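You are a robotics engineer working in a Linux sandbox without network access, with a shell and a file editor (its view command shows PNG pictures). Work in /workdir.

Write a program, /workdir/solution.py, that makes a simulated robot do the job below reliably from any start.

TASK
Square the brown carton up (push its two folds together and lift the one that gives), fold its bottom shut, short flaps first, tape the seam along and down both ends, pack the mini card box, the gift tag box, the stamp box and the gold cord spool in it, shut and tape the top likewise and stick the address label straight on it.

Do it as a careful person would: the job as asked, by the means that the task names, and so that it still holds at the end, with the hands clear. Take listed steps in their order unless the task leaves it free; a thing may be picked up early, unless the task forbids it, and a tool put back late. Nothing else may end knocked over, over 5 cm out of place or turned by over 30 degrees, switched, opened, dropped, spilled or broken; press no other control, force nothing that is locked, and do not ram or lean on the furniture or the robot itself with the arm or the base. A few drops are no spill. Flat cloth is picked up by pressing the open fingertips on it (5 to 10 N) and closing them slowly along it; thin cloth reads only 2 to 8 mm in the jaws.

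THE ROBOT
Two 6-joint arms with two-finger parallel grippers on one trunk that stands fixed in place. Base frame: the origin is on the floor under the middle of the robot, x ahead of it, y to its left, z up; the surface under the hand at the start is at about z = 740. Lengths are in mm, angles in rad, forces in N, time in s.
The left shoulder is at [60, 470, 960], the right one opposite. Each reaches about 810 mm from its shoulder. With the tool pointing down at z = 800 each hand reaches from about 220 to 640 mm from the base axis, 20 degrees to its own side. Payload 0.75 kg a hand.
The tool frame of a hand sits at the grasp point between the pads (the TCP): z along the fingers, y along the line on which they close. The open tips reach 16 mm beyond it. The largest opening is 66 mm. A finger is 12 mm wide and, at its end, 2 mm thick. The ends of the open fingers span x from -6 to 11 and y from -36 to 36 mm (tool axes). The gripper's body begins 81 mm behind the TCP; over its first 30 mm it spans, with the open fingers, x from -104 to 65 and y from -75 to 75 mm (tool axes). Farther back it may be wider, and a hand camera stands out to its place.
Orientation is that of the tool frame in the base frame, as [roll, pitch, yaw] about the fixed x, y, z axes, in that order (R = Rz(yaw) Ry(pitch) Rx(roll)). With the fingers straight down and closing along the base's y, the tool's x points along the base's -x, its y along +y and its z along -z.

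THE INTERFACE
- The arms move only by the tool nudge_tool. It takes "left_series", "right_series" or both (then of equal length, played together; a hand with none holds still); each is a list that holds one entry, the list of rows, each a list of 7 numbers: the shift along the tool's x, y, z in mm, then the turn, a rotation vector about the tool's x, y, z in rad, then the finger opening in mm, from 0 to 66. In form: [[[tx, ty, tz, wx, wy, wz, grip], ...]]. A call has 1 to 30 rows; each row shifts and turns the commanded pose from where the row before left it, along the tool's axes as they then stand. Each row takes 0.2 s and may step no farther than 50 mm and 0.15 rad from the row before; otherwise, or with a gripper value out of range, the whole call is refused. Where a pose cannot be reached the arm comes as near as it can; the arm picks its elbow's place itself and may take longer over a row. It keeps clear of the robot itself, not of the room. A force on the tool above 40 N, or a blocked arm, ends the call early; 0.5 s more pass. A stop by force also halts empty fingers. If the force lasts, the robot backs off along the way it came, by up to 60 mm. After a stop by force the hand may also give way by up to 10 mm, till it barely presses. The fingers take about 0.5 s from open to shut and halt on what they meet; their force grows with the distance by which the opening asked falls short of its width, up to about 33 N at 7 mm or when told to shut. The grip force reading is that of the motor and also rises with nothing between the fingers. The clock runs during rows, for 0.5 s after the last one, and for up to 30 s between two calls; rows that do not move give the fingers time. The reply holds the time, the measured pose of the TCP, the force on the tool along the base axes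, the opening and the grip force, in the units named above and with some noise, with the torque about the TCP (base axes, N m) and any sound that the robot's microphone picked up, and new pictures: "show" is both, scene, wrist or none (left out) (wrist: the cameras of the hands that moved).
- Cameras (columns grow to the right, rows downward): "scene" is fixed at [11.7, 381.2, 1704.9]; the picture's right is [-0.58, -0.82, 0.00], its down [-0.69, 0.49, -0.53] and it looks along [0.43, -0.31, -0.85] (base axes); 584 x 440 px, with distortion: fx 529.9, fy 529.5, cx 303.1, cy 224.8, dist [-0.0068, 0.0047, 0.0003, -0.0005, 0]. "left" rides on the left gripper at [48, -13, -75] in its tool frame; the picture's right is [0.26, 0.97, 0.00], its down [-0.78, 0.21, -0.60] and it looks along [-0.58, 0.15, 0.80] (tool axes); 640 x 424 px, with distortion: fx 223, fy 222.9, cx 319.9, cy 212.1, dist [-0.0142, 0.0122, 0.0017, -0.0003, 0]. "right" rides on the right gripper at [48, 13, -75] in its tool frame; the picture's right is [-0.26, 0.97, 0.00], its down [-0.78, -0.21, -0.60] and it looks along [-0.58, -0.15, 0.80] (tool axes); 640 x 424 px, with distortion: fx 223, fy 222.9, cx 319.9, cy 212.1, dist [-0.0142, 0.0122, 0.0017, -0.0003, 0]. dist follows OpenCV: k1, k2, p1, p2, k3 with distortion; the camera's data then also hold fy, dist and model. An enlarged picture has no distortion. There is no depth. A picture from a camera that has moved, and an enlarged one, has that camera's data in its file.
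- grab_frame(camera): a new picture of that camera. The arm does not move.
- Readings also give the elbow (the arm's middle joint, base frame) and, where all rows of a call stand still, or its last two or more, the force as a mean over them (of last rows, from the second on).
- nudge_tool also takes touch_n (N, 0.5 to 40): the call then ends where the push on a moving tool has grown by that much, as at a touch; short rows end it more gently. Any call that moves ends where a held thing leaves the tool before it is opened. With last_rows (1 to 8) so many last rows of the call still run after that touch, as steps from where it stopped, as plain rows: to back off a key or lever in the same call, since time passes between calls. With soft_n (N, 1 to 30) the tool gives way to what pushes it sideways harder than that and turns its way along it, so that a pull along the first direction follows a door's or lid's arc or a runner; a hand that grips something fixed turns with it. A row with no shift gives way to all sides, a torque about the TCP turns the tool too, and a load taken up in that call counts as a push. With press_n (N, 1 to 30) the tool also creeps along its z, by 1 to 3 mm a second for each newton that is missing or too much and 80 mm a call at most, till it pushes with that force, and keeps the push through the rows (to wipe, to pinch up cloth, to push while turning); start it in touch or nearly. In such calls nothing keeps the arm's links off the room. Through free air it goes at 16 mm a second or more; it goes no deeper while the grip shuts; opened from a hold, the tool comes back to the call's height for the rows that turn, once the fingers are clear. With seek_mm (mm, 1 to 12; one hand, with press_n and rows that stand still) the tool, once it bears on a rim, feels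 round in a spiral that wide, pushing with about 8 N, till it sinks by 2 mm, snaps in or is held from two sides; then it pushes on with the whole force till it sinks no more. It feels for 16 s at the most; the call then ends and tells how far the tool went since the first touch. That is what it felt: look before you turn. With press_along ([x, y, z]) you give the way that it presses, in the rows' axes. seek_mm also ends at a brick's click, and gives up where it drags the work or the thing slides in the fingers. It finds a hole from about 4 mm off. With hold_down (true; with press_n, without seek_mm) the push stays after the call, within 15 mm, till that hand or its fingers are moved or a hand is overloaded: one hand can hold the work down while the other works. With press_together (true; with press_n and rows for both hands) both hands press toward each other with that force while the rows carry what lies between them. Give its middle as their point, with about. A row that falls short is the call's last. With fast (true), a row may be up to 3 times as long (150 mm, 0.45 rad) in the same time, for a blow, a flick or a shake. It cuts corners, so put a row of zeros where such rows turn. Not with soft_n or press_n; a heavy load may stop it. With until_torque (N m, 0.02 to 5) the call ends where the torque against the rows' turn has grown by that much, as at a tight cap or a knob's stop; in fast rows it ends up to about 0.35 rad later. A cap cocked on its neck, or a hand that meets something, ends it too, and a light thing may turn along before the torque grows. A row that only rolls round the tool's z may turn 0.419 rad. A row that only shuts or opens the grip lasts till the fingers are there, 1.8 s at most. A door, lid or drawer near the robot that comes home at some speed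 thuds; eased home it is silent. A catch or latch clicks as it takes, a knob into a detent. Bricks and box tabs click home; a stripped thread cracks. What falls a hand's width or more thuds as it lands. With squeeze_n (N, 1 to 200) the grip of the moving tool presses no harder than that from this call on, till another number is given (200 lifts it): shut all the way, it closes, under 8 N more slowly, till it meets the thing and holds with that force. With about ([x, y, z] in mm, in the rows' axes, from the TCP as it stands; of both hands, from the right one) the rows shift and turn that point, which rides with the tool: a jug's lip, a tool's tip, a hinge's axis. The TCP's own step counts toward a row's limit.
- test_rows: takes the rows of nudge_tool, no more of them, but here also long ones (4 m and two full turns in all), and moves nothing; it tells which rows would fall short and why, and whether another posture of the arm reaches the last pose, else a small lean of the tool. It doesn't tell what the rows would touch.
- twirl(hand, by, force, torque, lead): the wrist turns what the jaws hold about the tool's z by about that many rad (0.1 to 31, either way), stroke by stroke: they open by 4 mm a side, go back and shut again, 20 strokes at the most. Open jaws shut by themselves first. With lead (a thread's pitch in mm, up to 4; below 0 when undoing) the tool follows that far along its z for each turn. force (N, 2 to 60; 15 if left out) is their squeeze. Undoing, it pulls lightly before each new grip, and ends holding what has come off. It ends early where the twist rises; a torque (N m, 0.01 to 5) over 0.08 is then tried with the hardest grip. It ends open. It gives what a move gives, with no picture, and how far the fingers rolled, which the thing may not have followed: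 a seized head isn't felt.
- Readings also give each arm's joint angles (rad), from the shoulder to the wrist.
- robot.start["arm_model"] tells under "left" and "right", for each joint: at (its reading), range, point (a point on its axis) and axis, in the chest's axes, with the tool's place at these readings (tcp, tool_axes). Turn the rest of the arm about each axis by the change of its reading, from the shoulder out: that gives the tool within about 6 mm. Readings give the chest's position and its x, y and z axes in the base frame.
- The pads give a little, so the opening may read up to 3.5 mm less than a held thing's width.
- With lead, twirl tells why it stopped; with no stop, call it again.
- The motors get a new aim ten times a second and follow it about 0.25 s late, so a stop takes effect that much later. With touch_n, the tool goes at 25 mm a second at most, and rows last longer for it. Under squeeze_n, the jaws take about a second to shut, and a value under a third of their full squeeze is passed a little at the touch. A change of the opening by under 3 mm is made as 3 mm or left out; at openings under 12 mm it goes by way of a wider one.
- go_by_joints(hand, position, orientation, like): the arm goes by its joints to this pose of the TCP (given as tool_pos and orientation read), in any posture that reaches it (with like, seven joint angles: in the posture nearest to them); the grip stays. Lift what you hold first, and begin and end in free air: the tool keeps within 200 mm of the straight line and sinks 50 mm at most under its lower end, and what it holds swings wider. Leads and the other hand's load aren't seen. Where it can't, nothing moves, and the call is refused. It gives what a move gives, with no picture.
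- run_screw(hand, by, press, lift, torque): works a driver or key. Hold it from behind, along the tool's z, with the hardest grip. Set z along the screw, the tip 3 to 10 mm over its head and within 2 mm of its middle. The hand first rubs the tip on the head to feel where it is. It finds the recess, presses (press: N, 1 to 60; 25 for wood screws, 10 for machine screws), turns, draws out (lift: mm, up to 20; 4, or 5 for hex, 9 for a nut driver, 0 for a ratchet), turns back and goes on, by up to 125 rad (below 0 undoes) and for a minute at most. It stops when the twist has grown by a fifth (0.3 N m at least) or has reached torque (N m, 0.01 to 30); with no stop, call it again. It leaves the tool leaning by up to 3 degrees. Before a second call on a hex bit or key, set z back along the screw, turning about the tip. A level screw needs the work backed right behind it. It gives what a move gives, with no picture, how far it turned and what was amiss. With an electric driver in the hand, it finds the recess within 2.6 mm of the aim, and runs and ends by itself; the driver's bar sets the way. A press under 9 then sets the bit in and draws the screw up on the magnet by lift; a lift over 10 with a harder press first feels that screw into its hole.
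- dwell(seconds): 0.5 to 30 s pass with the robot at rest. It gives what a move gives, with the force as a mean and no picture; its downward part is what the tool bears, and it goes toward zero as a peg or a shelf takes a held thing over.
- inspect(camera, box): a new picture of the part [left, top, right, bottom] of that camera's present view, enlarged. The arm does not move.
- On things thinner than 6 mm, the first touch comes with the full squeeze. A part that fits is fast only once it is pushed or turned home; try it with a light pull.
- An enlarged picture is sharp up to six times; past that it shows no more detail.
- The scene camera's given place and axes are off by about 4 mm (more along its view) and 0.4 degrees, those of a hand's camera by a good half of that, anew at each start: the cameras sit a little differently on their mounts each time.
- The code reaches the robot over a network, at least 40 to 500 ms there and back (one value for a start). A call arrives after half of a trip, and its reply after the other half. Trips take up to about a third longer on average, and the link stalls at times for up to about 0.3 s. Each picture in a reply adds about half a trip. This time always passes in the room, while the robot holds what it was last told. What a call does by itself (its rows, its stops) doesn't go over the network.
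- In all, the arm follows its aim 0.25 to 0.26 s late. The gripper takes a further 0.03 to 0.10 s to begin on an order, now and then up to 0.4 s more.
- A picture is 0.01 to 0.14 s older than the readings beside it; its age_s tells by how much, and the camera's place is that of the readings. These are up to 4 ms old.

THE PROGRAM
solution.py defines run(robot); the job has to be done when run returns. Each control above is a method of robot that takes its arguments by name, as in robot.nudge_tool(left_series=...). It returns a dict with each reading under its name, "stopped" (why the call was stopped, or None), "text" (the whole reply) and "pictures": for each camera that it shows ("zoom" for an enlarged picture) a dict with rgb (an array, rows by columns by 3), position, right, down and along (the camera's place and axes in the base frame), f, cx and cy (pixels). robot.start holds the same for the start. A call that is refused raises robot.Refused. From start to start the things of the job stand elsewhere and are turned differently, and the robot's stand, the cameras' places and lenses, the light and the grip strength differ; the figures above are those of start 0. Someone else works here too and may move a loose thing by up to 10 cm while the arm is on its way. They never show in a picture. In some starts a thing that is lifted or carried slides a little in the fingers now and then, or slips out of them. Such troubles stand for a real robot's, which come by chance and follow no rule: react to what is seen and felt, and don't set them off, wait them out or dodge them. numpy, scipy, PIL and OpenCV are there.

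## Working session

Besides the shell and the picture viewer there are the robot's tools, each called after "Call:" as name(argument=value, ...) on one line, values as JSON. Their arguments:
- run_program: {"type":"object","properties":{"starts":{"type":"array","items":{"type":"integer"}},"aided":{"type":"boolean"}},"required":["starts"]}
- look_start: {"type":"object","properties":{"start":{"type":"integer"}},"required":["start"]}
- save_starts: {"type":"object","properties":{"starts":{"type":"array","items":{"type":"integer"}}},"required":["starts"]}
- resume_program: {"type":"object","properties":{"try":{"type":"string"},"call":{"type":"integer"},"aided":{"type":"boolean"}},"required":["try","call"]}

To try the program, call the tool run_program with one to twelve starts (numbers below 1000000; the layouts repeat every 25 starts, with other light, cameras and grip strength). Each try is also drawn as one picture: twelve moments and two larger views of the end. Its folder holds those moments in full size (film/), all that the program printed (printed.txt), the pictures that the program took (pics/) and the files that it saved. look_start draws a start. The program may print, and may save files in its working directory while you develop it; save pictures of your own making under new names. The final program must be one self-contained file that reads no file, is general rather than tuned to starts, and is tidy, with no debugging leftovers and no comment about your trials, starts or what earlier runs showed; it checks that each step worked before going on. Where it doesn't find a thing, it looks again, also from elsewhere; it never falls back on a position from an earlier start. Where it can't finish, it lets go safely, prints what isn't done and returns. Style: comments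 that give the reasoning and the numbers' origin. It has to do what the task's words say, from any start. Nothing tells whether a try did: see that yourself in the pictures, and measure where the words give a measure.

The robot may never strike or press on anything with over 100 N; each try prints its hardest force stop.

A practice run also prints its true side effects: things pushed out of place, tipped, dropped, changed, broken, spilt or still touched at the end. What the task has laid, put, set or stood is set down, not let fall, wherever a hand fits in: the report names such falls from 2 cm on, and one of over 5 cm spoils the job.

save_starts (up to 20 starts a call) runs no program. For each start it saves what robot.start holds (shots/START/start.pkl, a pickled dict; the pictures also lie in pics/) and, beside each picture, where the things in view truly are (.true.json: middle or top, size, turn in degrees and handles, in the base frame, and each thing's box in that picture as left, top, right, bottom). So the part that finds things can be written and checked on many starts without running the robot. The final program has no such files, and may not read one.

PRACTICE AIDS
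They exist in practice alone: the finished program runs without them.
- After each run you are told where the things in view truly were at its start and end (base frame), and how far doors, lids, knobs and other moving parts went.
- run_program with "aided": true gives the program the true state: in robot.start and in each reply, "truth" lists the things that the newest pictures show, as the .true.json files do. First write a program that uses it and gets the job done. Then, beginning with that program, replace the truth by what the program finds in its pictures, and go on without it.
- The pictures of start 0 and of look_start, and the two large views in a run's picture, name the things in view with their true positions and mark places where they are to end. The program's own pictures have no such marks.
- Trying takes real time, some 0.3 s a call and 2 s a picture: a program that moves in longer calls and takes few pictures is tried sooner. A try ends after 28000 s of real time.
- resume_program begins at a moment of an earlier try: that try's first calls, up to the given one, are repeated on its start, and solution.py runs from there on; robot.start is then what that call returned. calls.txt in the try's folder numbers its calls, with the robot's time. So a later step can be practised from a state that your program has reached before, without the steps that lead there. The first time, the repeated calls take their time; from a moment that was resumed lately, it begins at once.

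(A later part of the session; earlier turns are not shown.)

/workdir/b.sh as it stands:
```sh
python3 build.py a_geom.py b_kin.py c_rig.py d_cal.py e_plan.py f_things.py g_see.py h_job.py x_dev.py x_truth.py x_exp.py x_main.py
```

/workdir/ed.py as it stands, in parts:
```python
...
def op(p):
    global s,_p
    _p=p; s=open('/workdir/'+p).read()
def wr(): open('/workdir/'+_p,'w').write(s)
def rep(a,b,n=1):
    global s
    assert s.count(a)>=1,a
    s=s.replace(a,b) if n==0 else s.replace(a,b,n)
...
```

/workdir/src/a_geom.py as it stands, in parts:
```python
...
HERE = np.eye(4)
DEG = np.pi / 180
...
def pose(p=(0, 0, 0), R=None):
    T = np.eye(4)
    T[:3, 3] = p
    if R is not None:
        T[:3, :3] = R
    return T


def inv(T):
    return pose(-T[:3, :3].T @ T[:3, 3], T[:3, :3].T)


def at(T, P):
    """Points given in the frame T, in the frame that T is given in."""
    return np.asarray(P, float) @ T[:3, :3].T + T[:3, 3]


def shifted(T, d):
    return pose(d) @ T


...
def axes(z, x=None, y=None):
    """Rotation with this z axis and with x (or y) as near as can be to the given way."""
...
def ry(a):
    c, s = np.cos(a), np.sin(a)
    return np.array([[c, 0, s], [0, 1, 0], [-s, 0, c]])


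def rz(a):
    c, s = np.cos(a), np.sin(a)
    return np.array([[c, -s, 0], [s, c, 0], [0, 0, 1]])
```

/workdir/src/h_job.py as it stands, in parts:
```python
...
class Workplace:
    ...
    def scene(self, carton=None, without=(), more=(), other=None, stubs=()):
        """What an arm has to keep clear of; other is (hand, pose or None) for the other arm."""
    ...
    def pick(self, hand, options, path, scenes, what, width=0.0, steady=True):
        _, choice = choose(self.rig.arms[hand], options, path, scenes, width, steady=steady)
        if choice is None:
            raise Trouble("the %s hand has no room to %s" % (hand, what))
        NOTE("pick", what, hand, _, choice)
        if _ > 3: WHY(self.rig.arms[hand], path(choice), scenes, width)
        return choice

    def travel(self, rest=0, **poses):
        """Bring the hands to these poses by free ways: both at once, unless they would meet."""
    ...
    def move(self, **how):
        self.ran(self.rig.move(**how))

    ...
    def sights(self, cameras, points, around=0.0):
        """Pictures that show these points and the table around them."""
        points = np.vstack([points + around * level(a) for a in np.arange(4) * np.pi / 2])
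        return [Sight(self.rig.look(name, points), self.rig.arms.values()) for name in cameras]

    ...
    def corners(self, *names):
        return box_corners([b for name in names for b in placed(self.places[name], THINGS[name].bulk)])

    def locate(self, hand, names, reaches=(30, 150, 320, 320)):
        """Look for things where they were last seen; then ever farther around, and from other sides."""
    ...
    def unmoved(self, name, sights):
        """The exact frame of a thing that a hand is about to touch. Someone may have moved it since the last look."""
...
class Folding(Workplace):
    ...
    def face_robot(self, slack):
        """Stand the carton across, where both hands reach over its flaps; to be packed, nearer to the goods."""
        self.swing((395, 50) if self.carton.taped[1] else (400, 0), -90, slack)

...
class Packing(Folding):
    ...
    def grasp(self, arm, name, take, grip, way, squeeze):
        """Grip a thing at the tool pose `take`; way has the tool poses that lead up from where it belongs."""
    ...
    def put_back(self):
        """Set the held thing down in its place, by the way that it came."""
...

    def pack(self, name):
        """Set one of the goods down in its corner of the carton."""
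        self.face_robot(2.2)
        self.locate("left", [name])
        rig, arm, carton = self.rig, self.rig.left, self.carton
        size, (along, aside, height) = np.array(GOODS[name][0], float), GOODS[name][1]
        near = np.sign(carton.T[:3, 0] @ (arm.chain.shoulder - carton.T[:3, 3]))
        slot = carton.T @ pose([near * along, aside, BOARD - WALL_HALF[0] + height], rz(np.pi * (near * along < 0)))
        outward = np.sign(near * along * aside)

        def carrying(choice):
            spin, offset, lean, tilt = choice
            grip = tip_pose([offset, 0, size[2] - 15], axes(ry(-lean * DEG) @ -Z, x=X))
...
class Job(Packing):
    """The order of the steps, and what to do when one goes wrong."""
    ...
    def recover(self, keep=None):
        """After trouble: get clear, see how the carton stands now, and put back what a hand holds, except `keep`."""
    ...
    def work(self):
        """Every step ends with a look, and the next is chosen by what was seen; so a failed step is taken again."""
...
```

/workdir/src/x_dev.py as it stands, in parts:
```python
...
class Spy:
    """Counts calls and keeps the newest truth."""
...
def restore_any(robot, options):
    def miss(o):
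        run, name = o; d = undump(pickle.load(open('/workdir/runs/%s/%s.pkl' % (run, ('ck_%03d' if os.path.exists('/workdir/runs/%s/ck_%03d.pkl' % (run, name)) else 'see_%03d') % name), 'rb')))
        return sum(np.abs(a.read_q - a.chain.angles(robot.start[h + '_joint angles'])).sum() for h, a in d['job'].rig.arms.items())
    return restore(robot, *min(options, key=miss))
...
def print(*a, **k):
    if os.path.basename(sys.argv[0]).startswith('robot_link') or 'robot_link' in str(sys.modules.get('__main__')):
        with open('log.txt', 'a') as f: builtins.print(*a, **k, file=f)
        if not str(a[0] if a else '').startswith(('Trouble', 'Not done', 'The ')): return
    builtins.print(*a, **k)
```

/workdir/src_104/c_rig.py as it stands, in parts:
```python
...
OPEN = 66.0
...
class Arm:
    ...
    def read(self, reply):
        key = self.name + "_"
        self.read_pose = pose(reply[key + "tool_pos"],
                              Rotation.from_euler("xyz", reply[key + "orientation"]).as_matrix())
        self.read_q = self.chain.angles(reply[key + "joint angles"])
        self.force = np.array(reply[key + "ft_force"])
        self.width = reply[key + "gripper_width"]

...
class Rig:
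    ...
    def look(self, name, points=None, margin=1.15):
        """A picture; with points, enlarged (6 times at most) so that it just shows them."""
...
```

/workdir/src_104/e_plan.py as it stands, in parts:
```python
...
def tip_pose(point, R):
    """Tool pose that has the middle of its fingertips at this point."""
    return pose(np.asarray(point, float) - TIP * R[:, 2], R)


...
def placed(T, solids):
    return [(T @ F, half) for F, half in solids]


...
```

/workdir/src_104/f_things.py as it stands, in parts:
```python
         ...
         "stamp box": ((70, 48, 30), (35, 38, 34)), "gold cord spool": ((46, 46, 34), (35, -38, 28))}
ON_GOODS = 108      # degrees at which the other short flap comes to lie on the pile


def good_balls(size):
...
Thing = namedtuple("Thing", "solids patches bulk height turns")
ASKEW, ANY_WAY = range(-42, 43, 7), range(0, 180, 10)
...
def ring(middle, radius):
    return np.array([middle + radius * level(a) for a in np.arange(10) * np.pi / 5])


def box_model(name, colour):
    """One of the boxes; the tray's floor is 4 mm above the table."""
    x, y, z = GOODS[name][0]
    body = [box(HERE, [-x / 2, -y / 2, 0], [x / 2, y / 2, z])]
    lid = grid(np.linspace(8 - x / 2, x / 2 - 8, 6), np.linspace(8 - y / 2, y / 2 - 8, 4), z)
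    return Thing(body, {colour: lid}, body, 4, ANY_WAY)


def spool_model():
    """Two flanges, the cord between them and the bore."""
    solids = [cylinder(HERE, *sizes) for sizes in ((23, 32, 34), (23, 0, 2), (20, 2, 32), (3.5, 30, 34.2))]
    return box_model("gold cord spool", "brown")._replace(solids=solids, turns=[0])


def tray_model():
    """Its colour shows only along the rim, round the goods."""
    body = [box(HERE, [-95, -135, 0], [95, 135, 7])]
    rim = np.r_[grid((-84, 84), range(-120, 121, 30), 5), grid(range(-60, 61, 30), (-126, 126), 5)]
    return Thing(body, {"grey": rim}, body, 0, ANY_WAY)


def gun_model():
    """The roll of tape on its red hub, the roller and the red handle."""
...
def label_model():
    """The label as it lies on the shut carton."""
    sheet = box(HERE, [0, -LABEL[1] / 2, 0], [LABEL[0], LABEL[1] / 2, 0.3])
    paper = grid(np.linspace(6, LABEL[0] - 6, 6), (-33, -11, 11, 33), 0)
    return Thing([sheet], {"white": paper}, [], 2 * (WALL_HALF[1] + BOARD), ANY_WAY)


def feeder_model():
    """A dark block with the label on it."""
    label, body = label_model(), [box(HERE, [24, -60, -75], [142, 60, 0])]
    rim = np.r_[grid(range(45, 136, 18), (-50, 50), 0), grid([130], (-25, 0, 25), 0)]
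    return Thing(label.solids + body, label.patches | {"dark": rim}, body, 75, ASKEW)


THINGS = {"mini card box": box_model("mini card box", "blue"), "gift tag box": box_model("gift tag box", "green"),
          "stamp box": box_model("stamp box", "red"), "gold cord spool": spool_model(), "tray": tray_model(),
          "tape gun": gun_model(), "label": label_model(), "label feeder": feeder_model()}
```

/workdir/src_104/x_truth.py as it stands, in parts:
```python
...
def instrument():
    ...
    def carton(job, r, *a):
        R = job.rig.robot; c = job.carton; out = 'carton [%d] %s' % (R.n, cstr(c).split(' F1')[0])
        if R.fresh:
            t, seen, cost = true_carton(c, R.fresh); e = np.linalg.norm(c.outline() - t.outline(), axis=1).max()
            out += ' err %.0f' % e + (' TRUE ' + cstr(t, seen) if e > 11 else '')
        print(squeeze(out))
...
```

```bash
cd /workdir && cp -r src src_107 && cat > e1.py <<'EOF'
exec(open('/workdir/ed.py').read())
op('src/f_things.py')
rep('''def tray_model():''','''def lying_spool_model():
    """The spool on its side, with its axis along x."""
    spool = spool_model()
    flanges = np.r_[ring(0 * Z, 14), ring(34 * Z, 14)]
    return Thing(placed(ON_SIDE, spool.solids), {"brown": at(ON_SIDE, flanges)}, placed(ON_SIDE, spool.bulk), 2, ANY_WAY)


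def tray_model():''')
rep('''ON_GOODS = 108      # degrees at which the other short flap comes to lie on the pile
''','''ON_GOODS = 108      # degrees at which the other short flap comes to lie on the pile
ON_SIDE = pose([-17, 0, 23], ry(np.pi / 2))     # the spool's frame when it lies on its side, from under its middle
''')
rep('''          "stamp box": box_model("stamp box", "red"), "gold cord spool": spool_model(), "tray": tray_model(),
          "tape gun": gun_model(), "label": label_model(), "label feeder": feeder_model()}''','''          "stamp box": box_model("stamp box", "red"), "gold cord spool": spool_model(),
          "lying spool": lying_spool_model(), "tray": tray_model(), "tape gun": gun_model(), "label": label_model(),
          "label feeder": feeder_model()}''')
wr()
op('src/h_job.py')
rep('''    def pack(self, name):
        """Set one of the goods down in its corner of the carton."""
        self.face_robot(2.2)
        self.locate("left", [name])
''','''    def right_spool(self):
        """A spool that slipped out may lie on its side. The hand takes it at one flange, leaning by 45 degrees, and
        stands it on the tray leaning as far the other way."""
        name = "lying spool"
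        self.places[name] = self.places["gold cord spool"]
        self.places["gold cord spool"] = home = self.places["tray"] @ pose(5 * Z)
        self.things["gold cord spool"] = []
        self.locate("left", [name], (150, 320, 320))

        def righting(choice):
            end, side, spin = choice
            grip = tip_pose([7, 0, 20], axes([1, 0, -1], y=side * Y))
            take, put = self.places[name] @ pose(R=rz(end)) @ ON_SIDE @ grip, home @ pose(R=rz(spin * DEG)) @ grip
            return [take @ pose(-60 * Z), take, shifted(take, 70 * Z)] + [shifted(put, up * Z) for up in (70, 25, 0)]

        options = [(0, (end, side, spin)) for end in (0, np.pi) for side in (1, -1) for spin in range(0, 360, 30)]
        before, take, lifted, *down = righting(self.pick("left", options, righting, self.scene(without=[name, "tray"]),
                                                         "stand the spool up", OPEN, steady=False))
        self.travel(rest=2, left=before)
        self.unmoved(name, self.sights(["left"], self.corners(name), 15))
        self.grasp(self.rig.left, name, take, inv(home) @ down[-1], down[::-1], 10)
        del self.places[name]
        self.move(left=lifted, speed=100)
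        self.put_back()

    def pack(self, name):
        """Set one of the goods down in its corner of the carton."""
        self.face_robot(2.2)
        try:
            self.locate("left", [name])
        except Trouble:
            if name != "gold cord spool":
                raise
            return self.right_spool()
''')
wr()
EOF
python3 e1.py; cat src/x_exp.py; grep -n "pack gold" runs/104_start23[89]/log.txt runs/104_start22[689]/log.txt; sed -n 1,135p src/a_geom.py | grep -A3 "^def axes"
```

```text
def tip(p,z,x=None,y=None): return tip_pose(p,axes(z,x=x,y=y))
def gunpose(p,eps,t=-X):
    a=np.cross(Z,t); return pose(p,axes(a,x=-(np.cos(eps*DEG)*t+np.sin(eps*DEG)*Z)))
def gerr(job):
    rig=job.rig; g=gun_truth(rig); G=rig.right.now@inv(job.grip)
    if g:
        c,h=at(inv(G),g['centre']),at(inv(G),g['handles'][0]); d=c-h
        print('      gun err',np.round(c-[-142,48.5,-1]),'swivel %.1f pry %.1f'%(np.arctan2(d[2],d[0])/DEG,np.arctan2(d[1],d[0])/DEG-10.25),'roller',np.round(G[:3,3]))
def gfix(job,look=False,take=True):
    rig=job.rig
    if look: rig.look('scene')
    g=gun_truth(rig)
    if not g: print('no gun'); return
    H=rig.right.now; P=at(inv(H),[g['centre'],g['handles'][0]]); P0=np.array([[-142,48.5,-1],[-236,33,-1]]); g0=gun_grip(0)
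    def f(x):
        G=inv(g0)@pose(x[:3])@turn_about(GUN_HELD,[0,x[3]/100,x[4]/100]); return G
    x=least_squares(lambda x:np.r_[(at(f(x),P0)-P).ravel(),x[:3]*.1],np.zeros(5)).x
    job.grip=inv(f(x)) if take else job.grip; c=job.carton; far=c.T[:3,0]*np.sign(c.T[0,0]); F=pose(c.T[:3,3],axes(Z,x=far)); G=inv(F)@H@f(x)
    print('      gun t%.0f'%rig.robot.t,np.round(x[:3]),'swivel %.1f pry %.1f'%(-x[3]/100/DEG,x[4]/100/DEG),'roller',np.round(G[:3,3]),'axis',np.round(G[:3,2]/DEG),'elev %.0f'%(np.arctan2(-G[2,0],G[0,0])/DEG),'F',rig.right.force)

def tracer(job, when, snap, step=3):
    """split plays into pieces and call snap() after each while when() holds"""
    rig = job.rig; play = rig.play
    def spy(joints, **o):
        if not when(): return play(joints, **o)
        n = len(next(iter(joints.values())))
        for k in range(0, n, step):
            if not play({h: q[k:k + step] for h, q in joints.items()}, **o): return False
            snap()
        return True
    rig.play = spy
def sheet(ims, cols, size=(320, 240), name='a'):
    ims = [cv2.resize(i, size, interpolation=cv2.INTER_AREA)[..., ::-1] for i in ims]; ims += [ims[0] * 0] * (-len(ims) % cols)
    cv2.imwrite('/workdir/v/%s.png' % name, np.vstack([np.hstack(ims[i:i + cols]) for i in range(0, len(ims), cols)]))
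runs/104_start238/log.txt:250:== 465 pack gold cord spool
runs/104_start239/log.txt:287:== 466 pack gold cord spool
runs/104_start226/log.txt:211:== 466 pack gold cord spool
runs/104_start228/log.txt:295:== 462 pack gold cord spool
runs/104_start229/log.txt:262:== 478 pack gold cord spool
def axes(z, x=None, y=None):
    """Rotation with this z axis and with x (or y) as near as can be to the given way."""
    z = unit(z)
    if x is not None:
```

```bash
cd /workdir && cat > src/x_main.py <<'EOF'
RESUME = [('104_start238', 465), ('104_start229', 478)]
STOP = ('fold_short', True)
SP = "gold cord spool"
def lay_spool(job, d, hd):
    job.locate("left", [SP]); home = job.places[SP]
    tray = job.places["tray"]; off = max(abs(d[0]) - 95, abs(d[1]) - 135) > 0
    goal = pose(at(tray, [*d, 1 if off else 5]), rz(hd * DEG))
    def path(choice):
        end, side, spin = choice
        grip = tip_pose([7, 0, 20], axes([1, 0, -1], y=side * Y))
        put, take = goal @ pose(R=rz(end)) @ ON_SIDE @ grip, home @ pose(R=rz(spin * DEG)) @ grip
        return [take @ pose(-60 * Z), take, shifted(take, 70 * Z)] + [shifted(put, up * Z) for up in (70, 25, 0)]
    options = [(0, (end, side, spin)) for end in (0, np.pi) for side in (1, -1) for spin in range(0, 360, 30)]
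    before, take, lifted, *down = path(job.pick("left", options, path, job.scene(without=[SP, "tray"]), "lay", OPEN, steady=False))
    job.travel(rest=2, left=before)
    job.grasp(job.rig.left, SP, take, HERE, down[::-1], 10)
    print('width', job.rig.left.width)
    job.move(left=lifted, speed=100); job.put_back()
    job.rig.look('left'); print('laid', job.rig.robot.n, job.rig.robot.fresh.get(SP))
def run(robot):
    instrument()
    job = restore_any(robot, RESUME) if RESUME else Job(Spy(robot))
    near = np.sign(at(inv(job.places["tray"]), [0, 300, 0]))
    for d, hd in (((30, 80 * near[1]), 0), ((-40, -60 * near[1]), 90), ((0, 60 * near[1]), 45), ((50 * near[0], 20), 135)):
        try:
            lay_spool(job, d, hd)
            try: job.locate("left", [SP]); print("FALSE upright")
            except Trouble: print('no upright')
            job.right_spool()
            job.rig.look('left'); print('stood', job.rig.robot.n, job.rig.robot.fresh.get(SP))
        except Trouble as t:
            print('Trouble', t); job.recover()
    try: job.work()
    except Stop: pass
EOF
sh b.sh
```

```text
(no output)
```

Call:
resume_program(try="104_start238", call=465, aided=true)

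```text
start 238: the program ran to its end; ended at 1197 s after 241 calls; force stops 0; side effects: none; picture: runs/108_start238/film.png
truly, at the start (base frame, mm): brown carton middle [424.0, 158.0, 742.0], turned -76.0 degrees; mini card box middle [540.0, 424.0, 761.0], turned -101.0 degrees; brown carton inside top [380.0, 147.0, 823.0], turned -76.0 degrees; gift tag box middle [451.0, 439.0, 758.0], turned -106.0 degrees; stamp box middle [376.0, 504.0, 759.0], turned -99.0 degrees; gold cord spool middle [355.0, 412.0, 761.0], turned 77.0 degrees; address label middle [403.0, -336.0, 815.0], turned -91.0 degrees; brown carton back bottom flap middle [374.0, -19.0, 751.0], turned to 0.0 degrees (shut 90.0, open 0.0); brown carton front bottom flap middle [335.0, 136.0, 742.0], turned to 0.0 degrees (shut 90.0, open 0.0); brown carton left bottom flap middle [331.0, 166.0, 748.0], turned to 0.0 degrees (shut 90.0, open 0.0); goods tray middle [452.0, 443.0, 745.0], turned -103.0 degrees; brown carton back wall middle [463.0, 3.0, 751.0], turned to 178.0 degrees (shut 90.0, open 0.0); brown carton left wall middle [416.0, 187.0, 748.0], turned to 2.0 degrees (shut 90.0, open 0.0); red tape gun middle [464.0, -173.0, 769.0], turned -5.0 degrees; brown carton back top flap middle [551.0, 25.0, 751.0], turned to 0.0 degrees (shut 90.0, open 0.0); brown carton left top flap middle [501.0, 209.0, 748.0], turned to 0.0 degrees (shut 90.0, open 0.0)
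truly, at the end (base frame, mm): brown carton middle [489.0, 44.0, 792.0], turned -93.0 degrees; mini card box middle [453.0, 79.0, 764.0], turned -91.0 degrees; brown carton inside top [408.0, 48.0, 748.0], turned -93.0 degrees; gift tag box middle [372.0, 80.0, 761.0], turned -92.0 degrees; stamp box middle [443.0, 78.0, 796.0], turned -92.0 degrees; gold cord spool middle [372.0, 80.0, 792.0], turned 133.0 degrees; address label middle [403.0, -336.0, 815.0], turned -91.0 degrees; brown carton back top flap middle [309.0, 45.0, 880.0], turned to -24.5 degrees (shut 90.0, open 0.0); brown carton left top flap middle [412.0, 156.0, 880.0], turned to -0.0 degrees (shut 90.0, open 0.0); brown carton front top flap middle [506.0, 43.0, 880.0], turned to -25.1 degrees (shut 90.0, open 0.0); brown carton right top flap middle [403.0, -67.0, 880.0], turned to 0.0 degrees (shut 90.0, open 0.0); brown carton back wall middle [326.0, 45.0, 792.0], turned to 92.4 degrees (shut 90.0, open 0.0); brown carton left wall middle [412.0, 156.0, 792.0], turned to 87.6 degrees (shut 90.0, open 0.0); brown carton right wall middle [402.0, -67.0, 792.0], turned to 87.6 degrees (shut 90.0, open 0.0); brown carton left bottom flap middle [412.0, 115.0, 746.0], turned to 89.9 degrees (shut 90.0, open 0.0); brown carton back bottom flap middle [366.0, 43.0, 742.0], turned to 90.2 degrees (shut 90.0, open 0.0)
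truly, parts that move: brown carton back bottom flap turns from 90 (shut) to 0 (open) degrees: 0 at the start, -41.4 to 90.4 on the way, 90.2 at the end; brown carton front bottom flap turns from 90 (shut) to 0 (open) degrees: 0 at the start, -48.9 to 90.3 on the way, 90.2 at the end; brown carton left bottom flap turns from 90 (shut) to 0 (open) degrees: 0 at the start, 0 to 152.2 on the way, 89.9 at the end; brown carton back wall turns from 90 (shut) to 0 (open) degrees: 178 at the start, 45 to 178 on the way, 92.4 at the end; brown carton left wall turns from 90 (shut) to 0 (open) degrees: 2 at the start, 2 to 135 on the way, 87.6 at the end; brown carton back top flap turns from 90 (shut) to 0 (open) degrees: 0 at the start, -47.5 to 2.6 on the way, -24.5 at the end; brown carton left top flap turns from 90 (shut) to 0 (open) degrees: 0 at the start, 0 to 0 on the way, -0 at the end; brown carton front top flap turns from 90 (shut) to 0 (open) degrees: 0 at the start, -48.4 to 2.8 on the way, -25.1 at the end
```

```bash
cd /workdir && grep -v "pick look" runs/108_start238/log.txt | cut -c1-260 | head -70
```

```text
located [469] gold [355 416] 78 e[0 4 0]
   pick lay left 0.72 (0,1,150)
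width 44.8
laid 482 {'name': 'gold cord spool', 'centre': [386.0, 488.0, 767.0], 'size': [46.0, 46.0, 34.0], 'yaw': -93.0, 'tilt': 90, 'foot_top_z': [735.0, 799.0]}
no upright
located [502] lying [384 492] -179
   pick stand the spool up left 0.54 (3.14,1,150)
   unmoved lying spool 0.86 [ 1. -1.  1.] 2.69
stood 518 {'name': 'gold cord spool', 'centre': [462.0, 437.0, 761.0], 'size': [46.0, 46.0, 34.0], 'yaw': 75.0, 'tilt': 0, 'foot_top_z': [744.0, 778.0]}
located [522] gold [461 441] 78 e[-1 4 0]
   pick lay left 0.57 (3.14,-1,30)
width 44.4
laid 537 {'name': 'gold cord spool', 'centre': [513.0, 400.0, 767.0], 'size': [46.0, 46.0, 34.0], 'yaw': 180.0, 'tilt': 90, 'foot_top_z': [735.0, 799.0]}
no upright
located [557] lying [514 402] 91
   pick stand the spool up left 0.61 (0,-1,180)
   unmoved lying spool 0.86 [-1.  2.  1.] 1.26
stood 574 {'name': 'gold cord spool', 'centre': [454.0, 443.0, 761.0], 'size': [46.0, 46.0, 34.0], 'yaw': -51.0, 'tilt': 180, 'foot_top_z': [744.0, 778.0]}
located [578] gold [455 446] 78 e[1 3 0]
   pick lay left 0.61 (0,1,180)
width 44.8
laid 595 {'name': 'gold cord spool', 'centre': [403.0, 454.0, 767.0], 'size': [46.0, 46.0, 34.0], 'yaw': 132.0, 'tilt': 90, 'foot_top_z': [736.0, 798.0]}
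no upright
located [615] lying [403 458] -136
   pick stand the spool up left 0.55 (3.14,1,150)
   unmoved lying spool 0.86 [-0.  0.  2.] 1.92
stood 629 {'name': 'gold cord spool', 'centre': [450.0, 441.0, 761.0], 'size': [46.0, 46.0, 34.0], 'yaw': -72.0, 'tilt': 180, 'foot_top_z': [744.0, 778.0]}
located [633] gold [451 445] 78 e[1 4 0]
   pick lay left 0.64 (3.14,1,150)
width 44.8
laid 647 {'name': 'gold cord spool', 'centre': [432.0, 396.0, 767.0], 'size': [46.0, 46.0, 34.0], 'yaw': 47.0, 'tilt': 90, 'foot_top_z': [735.0, 800.0]}
no upright
located [667] lying [431 398] 137
   pick stand the spool up left 0.69 (3.14,1,60)
   unmoved lying spool 0.85 [-0.  2.  3.] 0.79
stood 682 {'name': 'gold cord spool', 'centre': [455.0, 440.0, 761.0], 'size': [46.0, 46.0, 34.0], 'yaw': -179.0, 'tilt': 180, 'foot_top_z': [744.0, 778.0]}
== 682 pack gold cord spool
located [686] gold [455 444] 78 e[0 4 0]
   pick pack the gold cord spool left 1.53 (60,0,8,10)
   unmoved gold cord spool 0.85 [ 0. -0. -0.] 0.01
   unmoved carton 0.73 [-0. -1. -0.] 0.06
== 706 fold_short right True
```

```bash
cd /workdir && cp src/x_main.py src/main_spool.txt && cat > src/x_main.py <<'EOF'
RESUME = []
STOP = None
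def run(robot):
    instrument()
    job = restore_any(robot, RESUME) if RESUME else Job(Spy(robot))
    try: job.work()
    except Stop: pass
EOF
cat > e1.py <<'EOF'
exec(open('/workdir/ed.py').read())
op('src/f_things.py')
rep('''    spool = spool_model()
    flanges = np.r_[ring(0 * Z, 14), ring(34 * Z, 14)]
    return Thing(placed(ON_SIDE, spool.solids), {"brown": at(ON_SIDE, flanges)}, placed(ON_SIDE, spool.bulk), 2, ANY_WAY)
''','''    spool, flanges = spool_model(), at(ON_SIDE, np.r_[ring(0 * Z, 14), ring(34 * Z, 14)])
    return Thing(placed(ON_SIDE, spool.solids), {"brown": flanges}, placed(ON_SIDE, spool.bulk), 2, ANY_WAY)
''')
wr()
op('src/h_job.py')
rep('''        name = "lying spool"
        self.places[name] = self.places["gold cord spool"]
        self.places["gold cord spool"] = home = self.places["tray"] @ pose(5 * Z)
        self.things["gold cord spool"] = []
        self.locate''','''        name, home = "lying spool", self.places["tray"] @ pose(5 * Z)       # the other goods have left the tray by now
        self.places |= {name: self.places["gold cord spool"], "gold cord spool": home}
        self.things["gold cord spool"] = []
        self.locate''')
wr()
EOF
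python3 e1.py; python3 final.py; sh b.sh
```

```text
2793 lines; longest 120 over 120: 0
```

Call:
run_program(starts=[250,251,252,253,254,255,256,257,258,259,260,261], aided=true)

```text
start 250: the program ran to its end; ended at 1261 s after 719 calls; force stops 0; side effects: none; picture: runs/109_start250/film.png
truly, at the start (base frame, mm): brown carton middle [409.0, 135.0, 742.0], turned -105.0 degrees; mini card box middle [572.0, 436.0, 761.0], turned -72.0 degrees; brown carton inside top [365.0, 146.0, 823.0], turned -105.0 degrees; gift tag box middle [487.0, 406.0, 758.0], turned -77.0 degrees; stamp box middle [389.0, 427.0, 759.0], turned -70.0 degrees; gold cord spool middle [416.0, 336.0, 761.0], turned 106.0 degrees; address label middle [396.0, -424.0, 815.0], turned -85.0 degrees; brown carton back bottom flap middle [280.0, 3.0, 751.0], turned to 0.0 degrees (shut 90.0, open 0.0); brown carton back wall middle [368.0, -20.0, 751.0], turned to 178.0 degrees (shut 90.0, open 0.0); brown carton front bottom flap middle [320.0, 158.0, 742.0], turned to 0.0 degrees (shut 90.0, open 0.0); brown carton back top flap middle [457.0, -43.0, 751.0], turned to 0.0 degrees (shut 90.0, open 0.0); brown carton left bottom flap middle [331.0, 186.0, 748.0], turned to 0.0 degrees (shut 90.0, open 0.0); brown carton left wall middle [416.0, 164.0, 748.0], turned to 2.0 degrees (shut 90.0, open 0.0); goods tray middle [486.0, 411.0, 745.0], turned -74.0 degrees; brown carton front top flap middle [497.0, 112.0, 742.0], turned to 0.0 degrees (shut 90.0, open 0.0); brown carton left top flap middle [501.0, 142.0, 748.0], turned to 0.0 degrees (shut 90.0, open 0.0)
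truly, at the end (base frame, mm): brown carton middle [473.0, 64.0, 792.0], turned -36.0 degrees; address label middle [405.0, -33.0, 845.0], turned 54.0 degrees; brown carton left top flap middle [371.0, 39.0, 839.0], turned to 89.9 degrees (shut 90.0, open 0.0); brown carton back top flap middle [406.0, -39.0, 843.0], turned to 90.2 degrees (shut 90.0, open 0.0); brown carton front top flap middle [450.0, 31.0, 843.0], turned to 90.2 degrees (shut 90.0, open 0.0); brown carton left wall middle [337.0, 62.0, 792.0], turned to 87.7 degrees (shut 90.0, open 0.0); brown carton right top flap middle [485.0, -47.0, 839.0], turned to 89.9 degrees (shut 90.0, open 0.0); brown carton back wall middle [382.0, -72.0, 792.0], turned to 92.3 degrees (shut 90.0, open 0.0); red tape gun middle [495.0, -231.0, 769.0], turned -14.0 degrees; brown carton right wall middle [518.0, -70.0, 792.0], turned to 87.7 degrees (shut 90.0, open 0.0); label feeder middle [422.0, -422.0, 777.0], turned -85.0 degrees; goods tray middle [486.0, 411.0, 745.0], turned -74.0 degrees
truly, parts that move: brown carton back bottom flap turns from 90 (shut) to 0 (open) degrees: 0 at the start, -41.3 to 90.3 on the way, 90 at the end; brown carton back wall turns from 90 (shut) to 0 (open) degrees: 178 at the start, 45.5 to 178 on the way, 92.3 at the end; brown carton front bottom flap turns from 90 (shut) to 0 (open) degrees: 0 at the start, -49 to 90.3 on the way, 90 at the end; brown carton back top flap turns from 90 (shut) to 0 (open) degrees: 0 at the start, -48.4 to 90.3 on the way, 90.2 at the end; brown carton left bottom flap turns from 90 (shut) to 0 (open) degrees: 0 at the start, 0 to 151.4 on the way, 89.7 at the end; brown carton left wall turns from 90 (shut) to 0 (open) degrees: 2 at the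 start, 2 to 134.5 on the way, 87.7 at the end; brown carton front top flap turns from 90 (shut) to 0 (open) degrees: 0 at the start, -40.6 to 90.3 on the way, 90.2 at the end; brown carton left top flap turns from 90 (shut) to 0 (open) degrees: 0 at the start, 0 to 109.7 on the way, 89.9 at the end
The carton is packed, taped and labelled; the label is 0.5 degrees off the seam.

start 251: the program ran to its end; ended at 1369 s after 706 calls; force stops 0; side effects: none; picture: runs/109_start251/film.png
truly, at the start (base frame, mm): brown carton middle [378.0, 127.0, 742.0], turned -97.0 degrees; mini card box middle [526.0, 371.0, 761.0], turned -96.0 degrees; brown carton inside top [334.0, 132.0, 823.0], turned -97.0 degrees; gift tag box middle [436.0, 378.0, 758.0], turned -101.0 degrees; stamp box middle [355.0, 438.0, 759.0], turned -94.0 degrees; gold cord spool middle [342.0, 344.0, 761.0], turned 82.0 degrees; address label middle [331.0, -429.0, 815.0], turned -70.0 degrees; brown carton back bottom flap middle [267.0, -20.0, 751.0], turned to 0.0 degrees (shut 90.0, open 0.0); brown carton back wall middle [358.0, -32.0, 751.0], turned to 178.0 degrees (shut 90.0, open 0.0); brown carton front bottom flap middle [287.0, 138.0, 742.0], turned to 0.0 degrees (shut 90.0, open 0.0); goods tray middle [437.0, 383.0, 745.0], turned -98.0 degrees; brown carton left bottom flap middle [295.0, 168.0, 748.0], turned to 0.0 degrees (shut 90.0, open 0.0); brown carton left wall middle [382.0, 157.0, 748.0], turned to 2.0 degrees (shut 90.0, open 0.0); brown carton back top flap middle [448.0, -44.0, 751.0], turned to 0.0 degrees (shut 90.0, open 0.0); brown carton front top flap middle [469.0, 115.0, 742.0], turned to 0.0 degrees (shut 90.0, open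 0.0); brown carton left top flap middle [469.0, 145.0, 748.0], turned to 0.0 degrees (shut 90.0, open 0.0)
truly, at the end (base frame, mm): brown carton middle [467.0, 70.0, 792.0], turned -36.0 degrees; address label middle [400.0, -30.0, 845.0], turned -128.0 degrees; brown carton left top flap middle [364.0, 46.0, 839.0], turned to 89.9 degrees (shut 90.0, open 0.0); brown carton back top flap middle [399.0, -33.0, 843.0], turned to 90.2 degrees (shut 90.0, open 0.0); brown carton front top flap middle [443.0, 37.0, 843.0], turned to 90.2 degrees (shut 90.0, open 0.0); brown carton right top flap middle [477.0, -41.0, 839.0], turned to 89.9 degrees (shut 90.0, open 0.0); brown carton left wall middle [331.0, 68.0, 792.0], turned to 87.6 degrees (shut 90.0, open 0.0); brown carton back wall middle [375.0, -65.0, 792.0], turned to 92.4 degrees (shut 90.0, open 0.0); red tape gun middle [430.0, -219.0, 769.0], turned 3.0 degrees; brown carton right wall middle [511.0, -64.0, 792.0], turned to 87.6 degrees (shut 90.0, open 0.0); label feeder middle [355.0, -420.0, 777.0], turned -70.0 degrees; goods tray middle [436.0, 383.0, 745.0], turned -98.0 degrees
truly, parts that move: brown carton back bottom flap turns from 90 (shut) to 0 (open) degrees: 0 at the start, -38 to 90.4 on the way, 90 at the end; brown carton back wall turns from 90 (shut) to 0 (open) degrees: 178 at the start, 45 to 178 on the way, 92.4 at the end; brown carton front bottom flap turns from 90 (shut) to 0 (open) degrees: 0 at the start, -49.1 to 90.3 on the way, 90 at the end; brown carton left bottom flap turns from 90 (shut) to 0 (open) degrees: 0 at the start, 0 to 152 on the way, 89.7 at the end; brown carton left wall turns from 90 (shut) to 0 (open) degrees: 2 at the start, 2 to 135 on the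 way, 87.6 at the end; brown carton back top flap turns from 90 (shut) to 0 (open) degrees: 0 at the start, -49 to 90.3 on the way, 90.2 at the end; brown carton front top flap turns from 90 (shut) to 0 (open) degrees: 0 at the start, -38.7 to 90.3 on the way, 90.2 at the end; brown carton left top flap turns from 90 (shut) to 0 (open) degrees: 0 at the start, 0 to 109.6 on the way, 89.9 at the end
The carton is packed, taped and labelled; the label is 1.2 degrees off the seam.

start 252: the program ran to its end; ended at 1446 s after 708 calls; force stops 0; side effects: none; picture: runs/109_start252/film.png
truly, at the start (base frame, mm): brown carton middle [469.0, -43.0, 742.0], turned -76.0 degrees; mini card box middle [532.0, 256.0, 761.0], turned -88.0 degrees; brown carton inside top [426.0, -54.0, 823.0], turned -76.0 degrees; gift tag box middle [442.0, 252.0, 758.0], turned -93.0 degrees; stamp box middle [354.0, 300.0, 759.0], turned -86.0 degrees; gold cord spool middle [354.0, 205.0, 761.0], turned 90.0 degrees; address label middle [381.0, -545.0, 815.0], turned -81.0 degrees; brown carton front bottom flap middle [381.0, -66.0, 742.0], turned to 0.0 degrees (shut 90.0, open 0.0); brown carton left bottom flap middle [377.0, -36.0, 748.0], turned to 0.0 degrees (shut 90.0, open 0.0); brown carton back bottom flap middle [420.0, -221.0, 751.0], turned to 0.0 degrees (shut 90.0, open 0.0); brown carton left wall middle [462.0, -14.0, 748.0], turned to 2.0 degrees (shut 90.0, open 0.0); brown carton back wall middle [509.0, -198.0, 751.0], turned to 178.0 degrees (shut 90.0, open 0.0); goods tray middle [442.0, 257.0, 745.0], turned -90.0 degrees; red tape gun middle [451.0, -383.0, 769.0], turned 4.0 degrees; brown carton left top flap middle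 [546.0, 7.0, 748.0], turned to 0.0 degrees (shut 90.0, open 0.0); brown carton front top flap middle [558.0, -21.0, 742.0], turned to 0.0 degrees (shut 90.0, open 0.0)
truly, at the end (base frame, mm): brown carton middle [469.0, 49.0, 792.0], turned -36.0 degrees; address label middle [403.0, -49.0, 845.0], turned -126.0 degrees; brown carton left top flap middle [366.0, 23.0, 839.0], turned to 89.9 degrees (shut 90.0, open 0.0); brown carton back top flap middle [402.0, -55.0, 843.0], turned to 90.2 degrees (shut 90.0, open 0.0); brown carton front top flap middle [445.0, 16.0, 843.0], turned to 90.2 degrees (shut 90.0, open 0.0); brown carton left wall middle [332.0, 46.0, 792.0], turned to 87.7 degrees (shut 90.0, open 0.0); brown carton back wall middle [378.0, -88.0, 792.0], turned to 92.3 degrees (shut 90.0, open 0.0); brown carton right top flap middle [480.0, -62.0, 836.0], turned to 93.8 degrees (shut 90.0, open 0.0); goods tray middle [442.0, 257.0, 745.0], turned -90.0 degrees; brown carton right wall middle [514.0, -85.0, 792.0], turned to 87.7 degrees (shut 90.0, open 0.0); red tape gun middle [463.0, -392.0, 769.0], turned 3.0 degrees; label feeder middle [407.0, -541.0, 777.0], turned -81.0 degrees
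truly, parts that move: brown carton front bottom flap turns from 90 (shut) to 0 (open) degrees: 0 at the start, -49 to 90.3 on the way, 90 at the end; brown carton left bottom flap turns from 90 (shut) to 0 (open) degrees: 0 at the start, 0 to 151.5 on the way, 89.7 at the end; brown carton back bottom flap turns from 90 (shut) to 0 (open) degrees: 0 at the start, -41.8 to 90.4 on the way, 90 at the end; brown carton left wall turns from 90 (shut) to 0 (open) degrees: 2 at the start, 2 to 135 on the way, 87.7 at the end; brown carton back wall turns from 90 (shut) to 0 (open) degrees: 178 at the start, 45 to 178 on the way, 92.3 at the end; brown carton left top flap turns from 90 (shut) to 0 (open) degrees: 0 at the start, 0 to 109.6 on the way, 89.9 at the end; brown carton front top flap turns from 90 (shut) to 0 (open) degrees: 0 at the start, -41.9 to 90.4 on the way, 90.2 at the end; brown carton back top flap turns from 90 (shut) to 0 (open) degrees: 0 at the start, -48.2 to 90.4 on the way, 90.2 at the end
The carton is packed, taped and labelled; the label is 0.0 degrees off the seam.

start 253: the program ran to its end; ended at 1471 s after 713 calls; force stops 0; side effects: none; picture: runs/109_start253/film.png
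truly, at the start (base frame, mm): brown carton middle [493.0, 77.0, 742.0], turned -98.0 degrees; mini card box middle [605.0, 332.0, 761.0], turned -96.0 degrees; brown carton inside top [449.0, 83.0, 823.0], turned -98.0 degrees; gift tag box middle [515.0, 339.0, 758.0], turned -101.0 degrees; stamp box middle [434.0, 399.0, 759.0], turned -94.0 degrees; gold cord spool middle [421.0, 305.0, 761.0], turned 82.0 degrees; address label middle [456.0, -461.0, 815.0], turned -95.0 degrees; label feeder middle [482.0, -463.0, 777.0], turned -95.0 degrees; goods tray middle [516.0, 344.0, 745.0], turned -98.0 degrees; brown carton left bottom flap middle [411.0, 119.0, 748.0], turned to 0.0 degrees (shut 90.0, open 0.0); red t-shirt middle [688.0, -618.0, 779.0], its own corners (two of the hem, then the upper outer ends) [[674.0, -585.0, 746.0], [660.0, -608.0, 746.0], [705.0, -693.0, 745.0], [621.0, -519.0, 745.0]], the middle of its top edge [719.0, -566.0, 745.0], 20% lying open; brown carton left wall middle [498.0, 107.0, 748.0], turned to 2.0 degrees (shut 90.0, open 0.0); brown carton front bottom flap middle [403.0, 90.0, 742.0], turned to 0.0 degrees (shut 90.0, open 0.0); shirt basket middle [683.0, -618.0, 765.0], turned -90.0 degrees; brown carton left top flap middle [584.0, 95.0, 748.0], turned to 0.0 degrees (shut 90.0, open 0.0); brown carton front top flap middle [584.0, 65.0, 742.0], turned to 0.0 degrees (shut 90.0, open 0.0)
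truly, at the end (base frame, mm): brown carton middle [468.0, 53.0, 792.0], turned -36.0 degrees; address label middle [399.0, -44.0, 845.0], turned 54.0 degrees; brown carton left top flap middle [366.0, 29.0, 839.0], turned to 89.9 degrees (shut 90.0, open 0.0); brown carton back top flap middle [400.0, -50.0, 843.0], turned to 90.2 degrees (shut 90.0, open 0.0); brown carton front top flap middle [444.0, 20.0, 843.0], turned to 90.2 degrees (shut 90.0, open 0.0); brown carton right top flap middle [479.0, -58.0, 837.0], turned to 93.6 degrees (shut 90.0, open 0.0); brown carton back wall middle [376.0, -82.0, 792.0], turned to 92.3 degrees (shut 90.0, open 0.0); brown carton left wall middle [332.0, 52.0, 792.0], turned to 87.7 degrees (shut 90.0, open 0.0); brown carton right wall middle [512.0, -81.0, 792.0], turned to 87.7 degrees (shut 90.0, open 0.0); red tape gun middle [527.0, -298.0, 769.0], turned 9.0 degrees; goods tray middle [516.0, 344.0, 745.0], turned -98.0 degrees; label feeder middle [482.0, -463.0, 777.0], turned -95.0 degrees
truly, parts that move: brown carton left bottom flap turns from 90 (shut) to 0 (open) degrees: 0 at the start, 0 to 151.4 on the way, 89.7 at the end; brown carton left wall turns from 90 (shut) to 0 (open) degrees: 2 at the start, 2 to 134.7 on the way, 87.7 at the end; brown carton front bottom flap turns from 90 (shut) to 0 (open) degrees: 0 at the start, -48.8 to 90.3 on the way, 90 at the end; brown carton left top flap turns from 90 (shut) to 0 (open) degrees: 0 at the start, 0 to 109.7 on the way, 89.9 at the end; brown carton front top flap turns from 90 (shut) to 0 (open) degrees: 0 at the start, -41.9 to 90.4 on the way, 90.2 at the end; brown carton back bottom flap turns from 90 (shut) to 0 (open) degrees: 0 at the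 start, -40.7 to 90.4 on the way, 90 at the end; brown carton right bottom flap turns from 90 (shut) to 0 (open) degrees: -0 at the start, -0.1 to 155.4 on the way, 89.7 at the end; brown carton back wall turns from 90 (shut) to 0 (open) degrees: 178 at the start, 45.3 to 178 on the way, 92.3 at the end
The carton is packed, taped and labelled; the label is 0.0 degrees off the seam.

start 254: the program ran to its end; ended at 1489 s after 718 calls; force stops 0; side effects: none; picture: runs/109_start254/film.png
truly, at the start (base frame, mm): brown carton middle [364.0, 157.0, 742.0], turned -82.0 degrees; mini card box middle [487.0, 445.0, 761.0], turned -79.0 degrees; brown carton inside top [320.0, 151.0, 823.0], turned -82.0 degrees; gift tag box middle [399.0, 426.0, 758.0], turned -84.0 degrees; stamp box middle [304.0, 460.0, 759.0], turned -77.0 degrees; gold cord spool middle [319.0, 366.0, 761.0], turned 99.0 degrees; address label middle [357.0, -382.0, 815.0], turned -90.0 degrees; brown carton back bottom flap middle [295.0, -14.0, 751.0], turned to 0.0 degrees (shut 90.0, open 0.0); brown carton back wall middle [386.0, -2.0, 751.0], turned to 178.0 degrees (shut 90.0, open 0.0); brown carton front bottom flap middle [274.0, 144.0, 742.0], turned to 0.0 degrees (shut 90.0, open 0.0); goods tray middle [398.0, 431.0, 745.0], turned -81.0 degrees; brown carton left bottom flap middle [273.0, 175.0, 748.0], turned to 0.0 degrees (shut 90.0, open 0.0); brown carton left wall middle [360.0, 187.0, 748.0], turned to 2.0 degrees (shut 90.0, open 0.0); brown carton back top flap middle [476.0, 11.0, 751.0], turned to 0.0 degrees (shut 90.0, open 0.0); brown carton front top flap middle [454.0, 169.0, 742.0], turned to 0.0 degrees (shut 90.0, open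 0.0); brown carton left top flap middle [447.0, 199.0, 748.0], turned to 0.0 degrees (shut 90.0, open 0.0)
truly, at the end (base frame, mm): brown carton middle [451.0, 108.0, 792.0], turned -38.0 degrees; address label middle [380.0, 10.0, 845.0], turned 54.0 degrees; brown carton left top flap middle [348.0, 86.0, 839.0], turned to 89.9 degrees (shut 90.0, open 0.0); brown carton back top flap middle [380.0, 7.0, 843.0], turned to 90.2 degrees (shut 90.0, open 0.0); brown carton front top flap middle [426.0, 76.0, 843.0], turned to 90.2 degrees (shut 90.0, open 0.0); brown carton left wall middle [315.0, 110.0, 792.0], turned to 87.6 degrees (shut 90.0, open 0.0); brown carton right top flap middle [458.0, -4.0, 838.0], turned to 91.9 degrees (shut 90.0, open 0.0); brown carton back wall middle [355.0, -25.0, 792.0], turned to 92.4 degrees (shut 90.0, open 0.0); red tape gun middle [421.0, -180.0, 769.0], turned 8.0 degrees; brown carton right wall middle [491.0, -27.0, 792.0], turned to 87.6 degrees (shut 90.0, open 0.0); brown carton left bottom flap middle [348.0, 86.0, 745.0], turned to 89.7 degrees (shut 90.0, open 0.0); label feeder middle [383.0, -382.0, 777.0], turned -90.0 degrees; goods tray middle [398.0, 431.0, 745.0], turned -81.0 degrees
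truly, parts that move: brown carton back bottom flap turns from 90 (shut) to 0 (open) degrees: 0 at the start, -43.5 to 90.4 on the way, 90 at the end; brown carton back wall turns from 90 (shut) to 0 (open) degrees: 178 at the start, 45 to 178 on the way, 92.4 at the end; brown carton front bottom flap turns from 90 (shut) to 0 (open) degrees: 0 at the start, -48.8 to 90.4 on the way, 90 at the end; brown carton left bottom flap turns from 90 (shut) to 0 (open) degrees: 0 at the start, 0 to 151.8 on the way, 89.7 at the end; brown carton left wall turns from 90 (shut) to 0 (open) degrees: 2 at the start, 2 to 135 on the way, 87.6 at the end; brown carton back top flap turns from 90 (shut) to 0 (open) degrees: 0 at the start, -48.8 to 90.4 on the way, 90.2 at the end; brown carton front top flap turns from 90 (shut) to 0 (open) degrees: 0 at the start, -47.7 to 90.4 on the way, 90.2 at the end; brown carton left top flap turns from 90 (shut) to 0 (open) degrees: 0 at the start, 0 to 109.7 on the way, 89.9 at the end
The carton is packed, taped and labelled; the label is 1.5 degrees off the seam.

start 255: the program ran to its end; ended at 1281 s after 705 calls; force stops 0; side effects: none; picture: runs/109_start255/film.png
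truly, at the start (base frame, mm): brown carton middle [475.0, 58.0, 742.0], turned -97.0 degrees; mini card box middle [552.0, 329.0, 761.0], turned -77.0 degrees; brown carton inside top [431.0, 63.0, 823.0], turned -97.0 degrees; gift tag box middle [465.0, 306.0, 758.0], turned -82.0 degrees; stamp box middle [369.0, 336.0, 759.0], turned -75.0 degrees; gold cord spool middle [388.0, 243.0, 761.0], turned 101.0 degrees; address label middle [390.0, -504.0, 815.0], turned -105.0 degrees; brown carton back bottom flap middle [366.0, -91.0, 751.0], turned to 0.0 degrees (shut 90.0, open 0.0); brown carton left bottom flap middle [392.0, 98.0, 748.0], turned to 0.0 degrees (shut 90.0, open 0.0); brown carton right bottom flap middle [366.0, -121.0, 745.0], turned to -0.0 degrees (shut 90.0, open 0.0); goods tray middle [464.0, 311.0, 745.0], turned -79.0 degrees; brown carton front bottom flap middle [384.0, 68.0, 742.0], turned to 0.0 degrees (shut 90.0, open 0.0); brown carton left wall middle [479.0, 88.0, 748.0], turned to 2.0 degrees (shut 90.0, open 0.0); brown carton back wall middle [457.0, -101.0, 751.0], turned to 178.0 degrees (shut 90.0, open 0.0); brown carton right wall middle [453.0, -131.0, 745.0], turned to 2.0 degrees (shut 90.0, open 0.0); brown carton left top flap middle [566.0, 77.0, 748.0], turned to 0.0 degrees (shut 90.0, open 0.0)
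truly, at the end (base frame, mm): brown carton middle [463.0, 61.0, 792.0], turned -35.0 degrees; address label middle [396.0, -37.0, 845.0], turned 55.0 degrees; brown carton left top flap middle [361.0, 35.0, 839.0], turned to 89.9 degrees (shut 90.0, open 0.0); brown carton back top flap middle [397.0, -43.0, 843.0], turned to 90.2 degrees (shut 90.0, open 0.0); brown carton front top flap middle [439.0, 27.0, 843.0], turned to 90.2 degrees (shut 90.0, open 0.0); brown carton right top flap middle [475.0, -51.0, 839.0], turned to 89.9 degrees (shut 90.0, open 0.0); brown carton back wall middle [373.0, -77.0, 792.0], turned to 92.4 degrees (shut 90.0, open 0.0); brown carton left wall middle [327.0, 57.0, 792.0], turned to 87.6 degrees (shut 90.0, open 0.0); brown carton right wall middle [509.0, -73.0, 792.0], turned to 87.6 degrees (shut 90.0, open 0.0); red tape gun middle [492.0, -319.0, 769.0], turned -6.0 degrees; goods tray middle [464.0, 311.0, 745.0], turned -79.0 degrees; label feeder middle [415.0, -511.0, 777.0], turned -105.0 degrees
truly, parts that move: brown carton back bottom flap turns from 90 (shut) to 0 (open) degrees: 0 at the start, -42.2 to 90.4 on the way, 90 at the end; brown carton left bottom flap turns from 90 (shut) to 0 (open) degrees: 0 at the start, 0 to 151.5 on the way, 89.7 at the end; brown carton right bottom flap turns from 90 (shut) to 0 (open) degrees: -0 at the start, -0.1 to 154 on the way, 89.7 at the end; brown carton front bottom flap turns from 90 (shut) to 0 (open) degrees: 0 at the start, -49 to 90.3 on the way, 90 at the end; brown carton left wall turns from 90 (shut) to 0 (open) degrees: 2 at the start, 2 to 135 on the way, 87.6 at the end; brown carton back wall turns from 90 (shut) to 0 (open) degrees: 178 at the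 start, 45 to 178 on the way, 92.4 at the end; brown carton right wall turns from 90 (shut) to 0 (open) degrees: 2 at the start, 2 to 135 on the way, 87.6 at the end; brown carton left top flap turns from 90 (shut) to 0 (open) degrees: 0 at the start, 0 to 109.7 on the way, 89.9 at the end
The carton is packed, taped and labelled; the label is 0.5 degrees off the seam.

start 256: the program ran to its end; ended at 1572 s after 722 calls; force stops 0; side effects: none; picture: runs/109_start256/film.png
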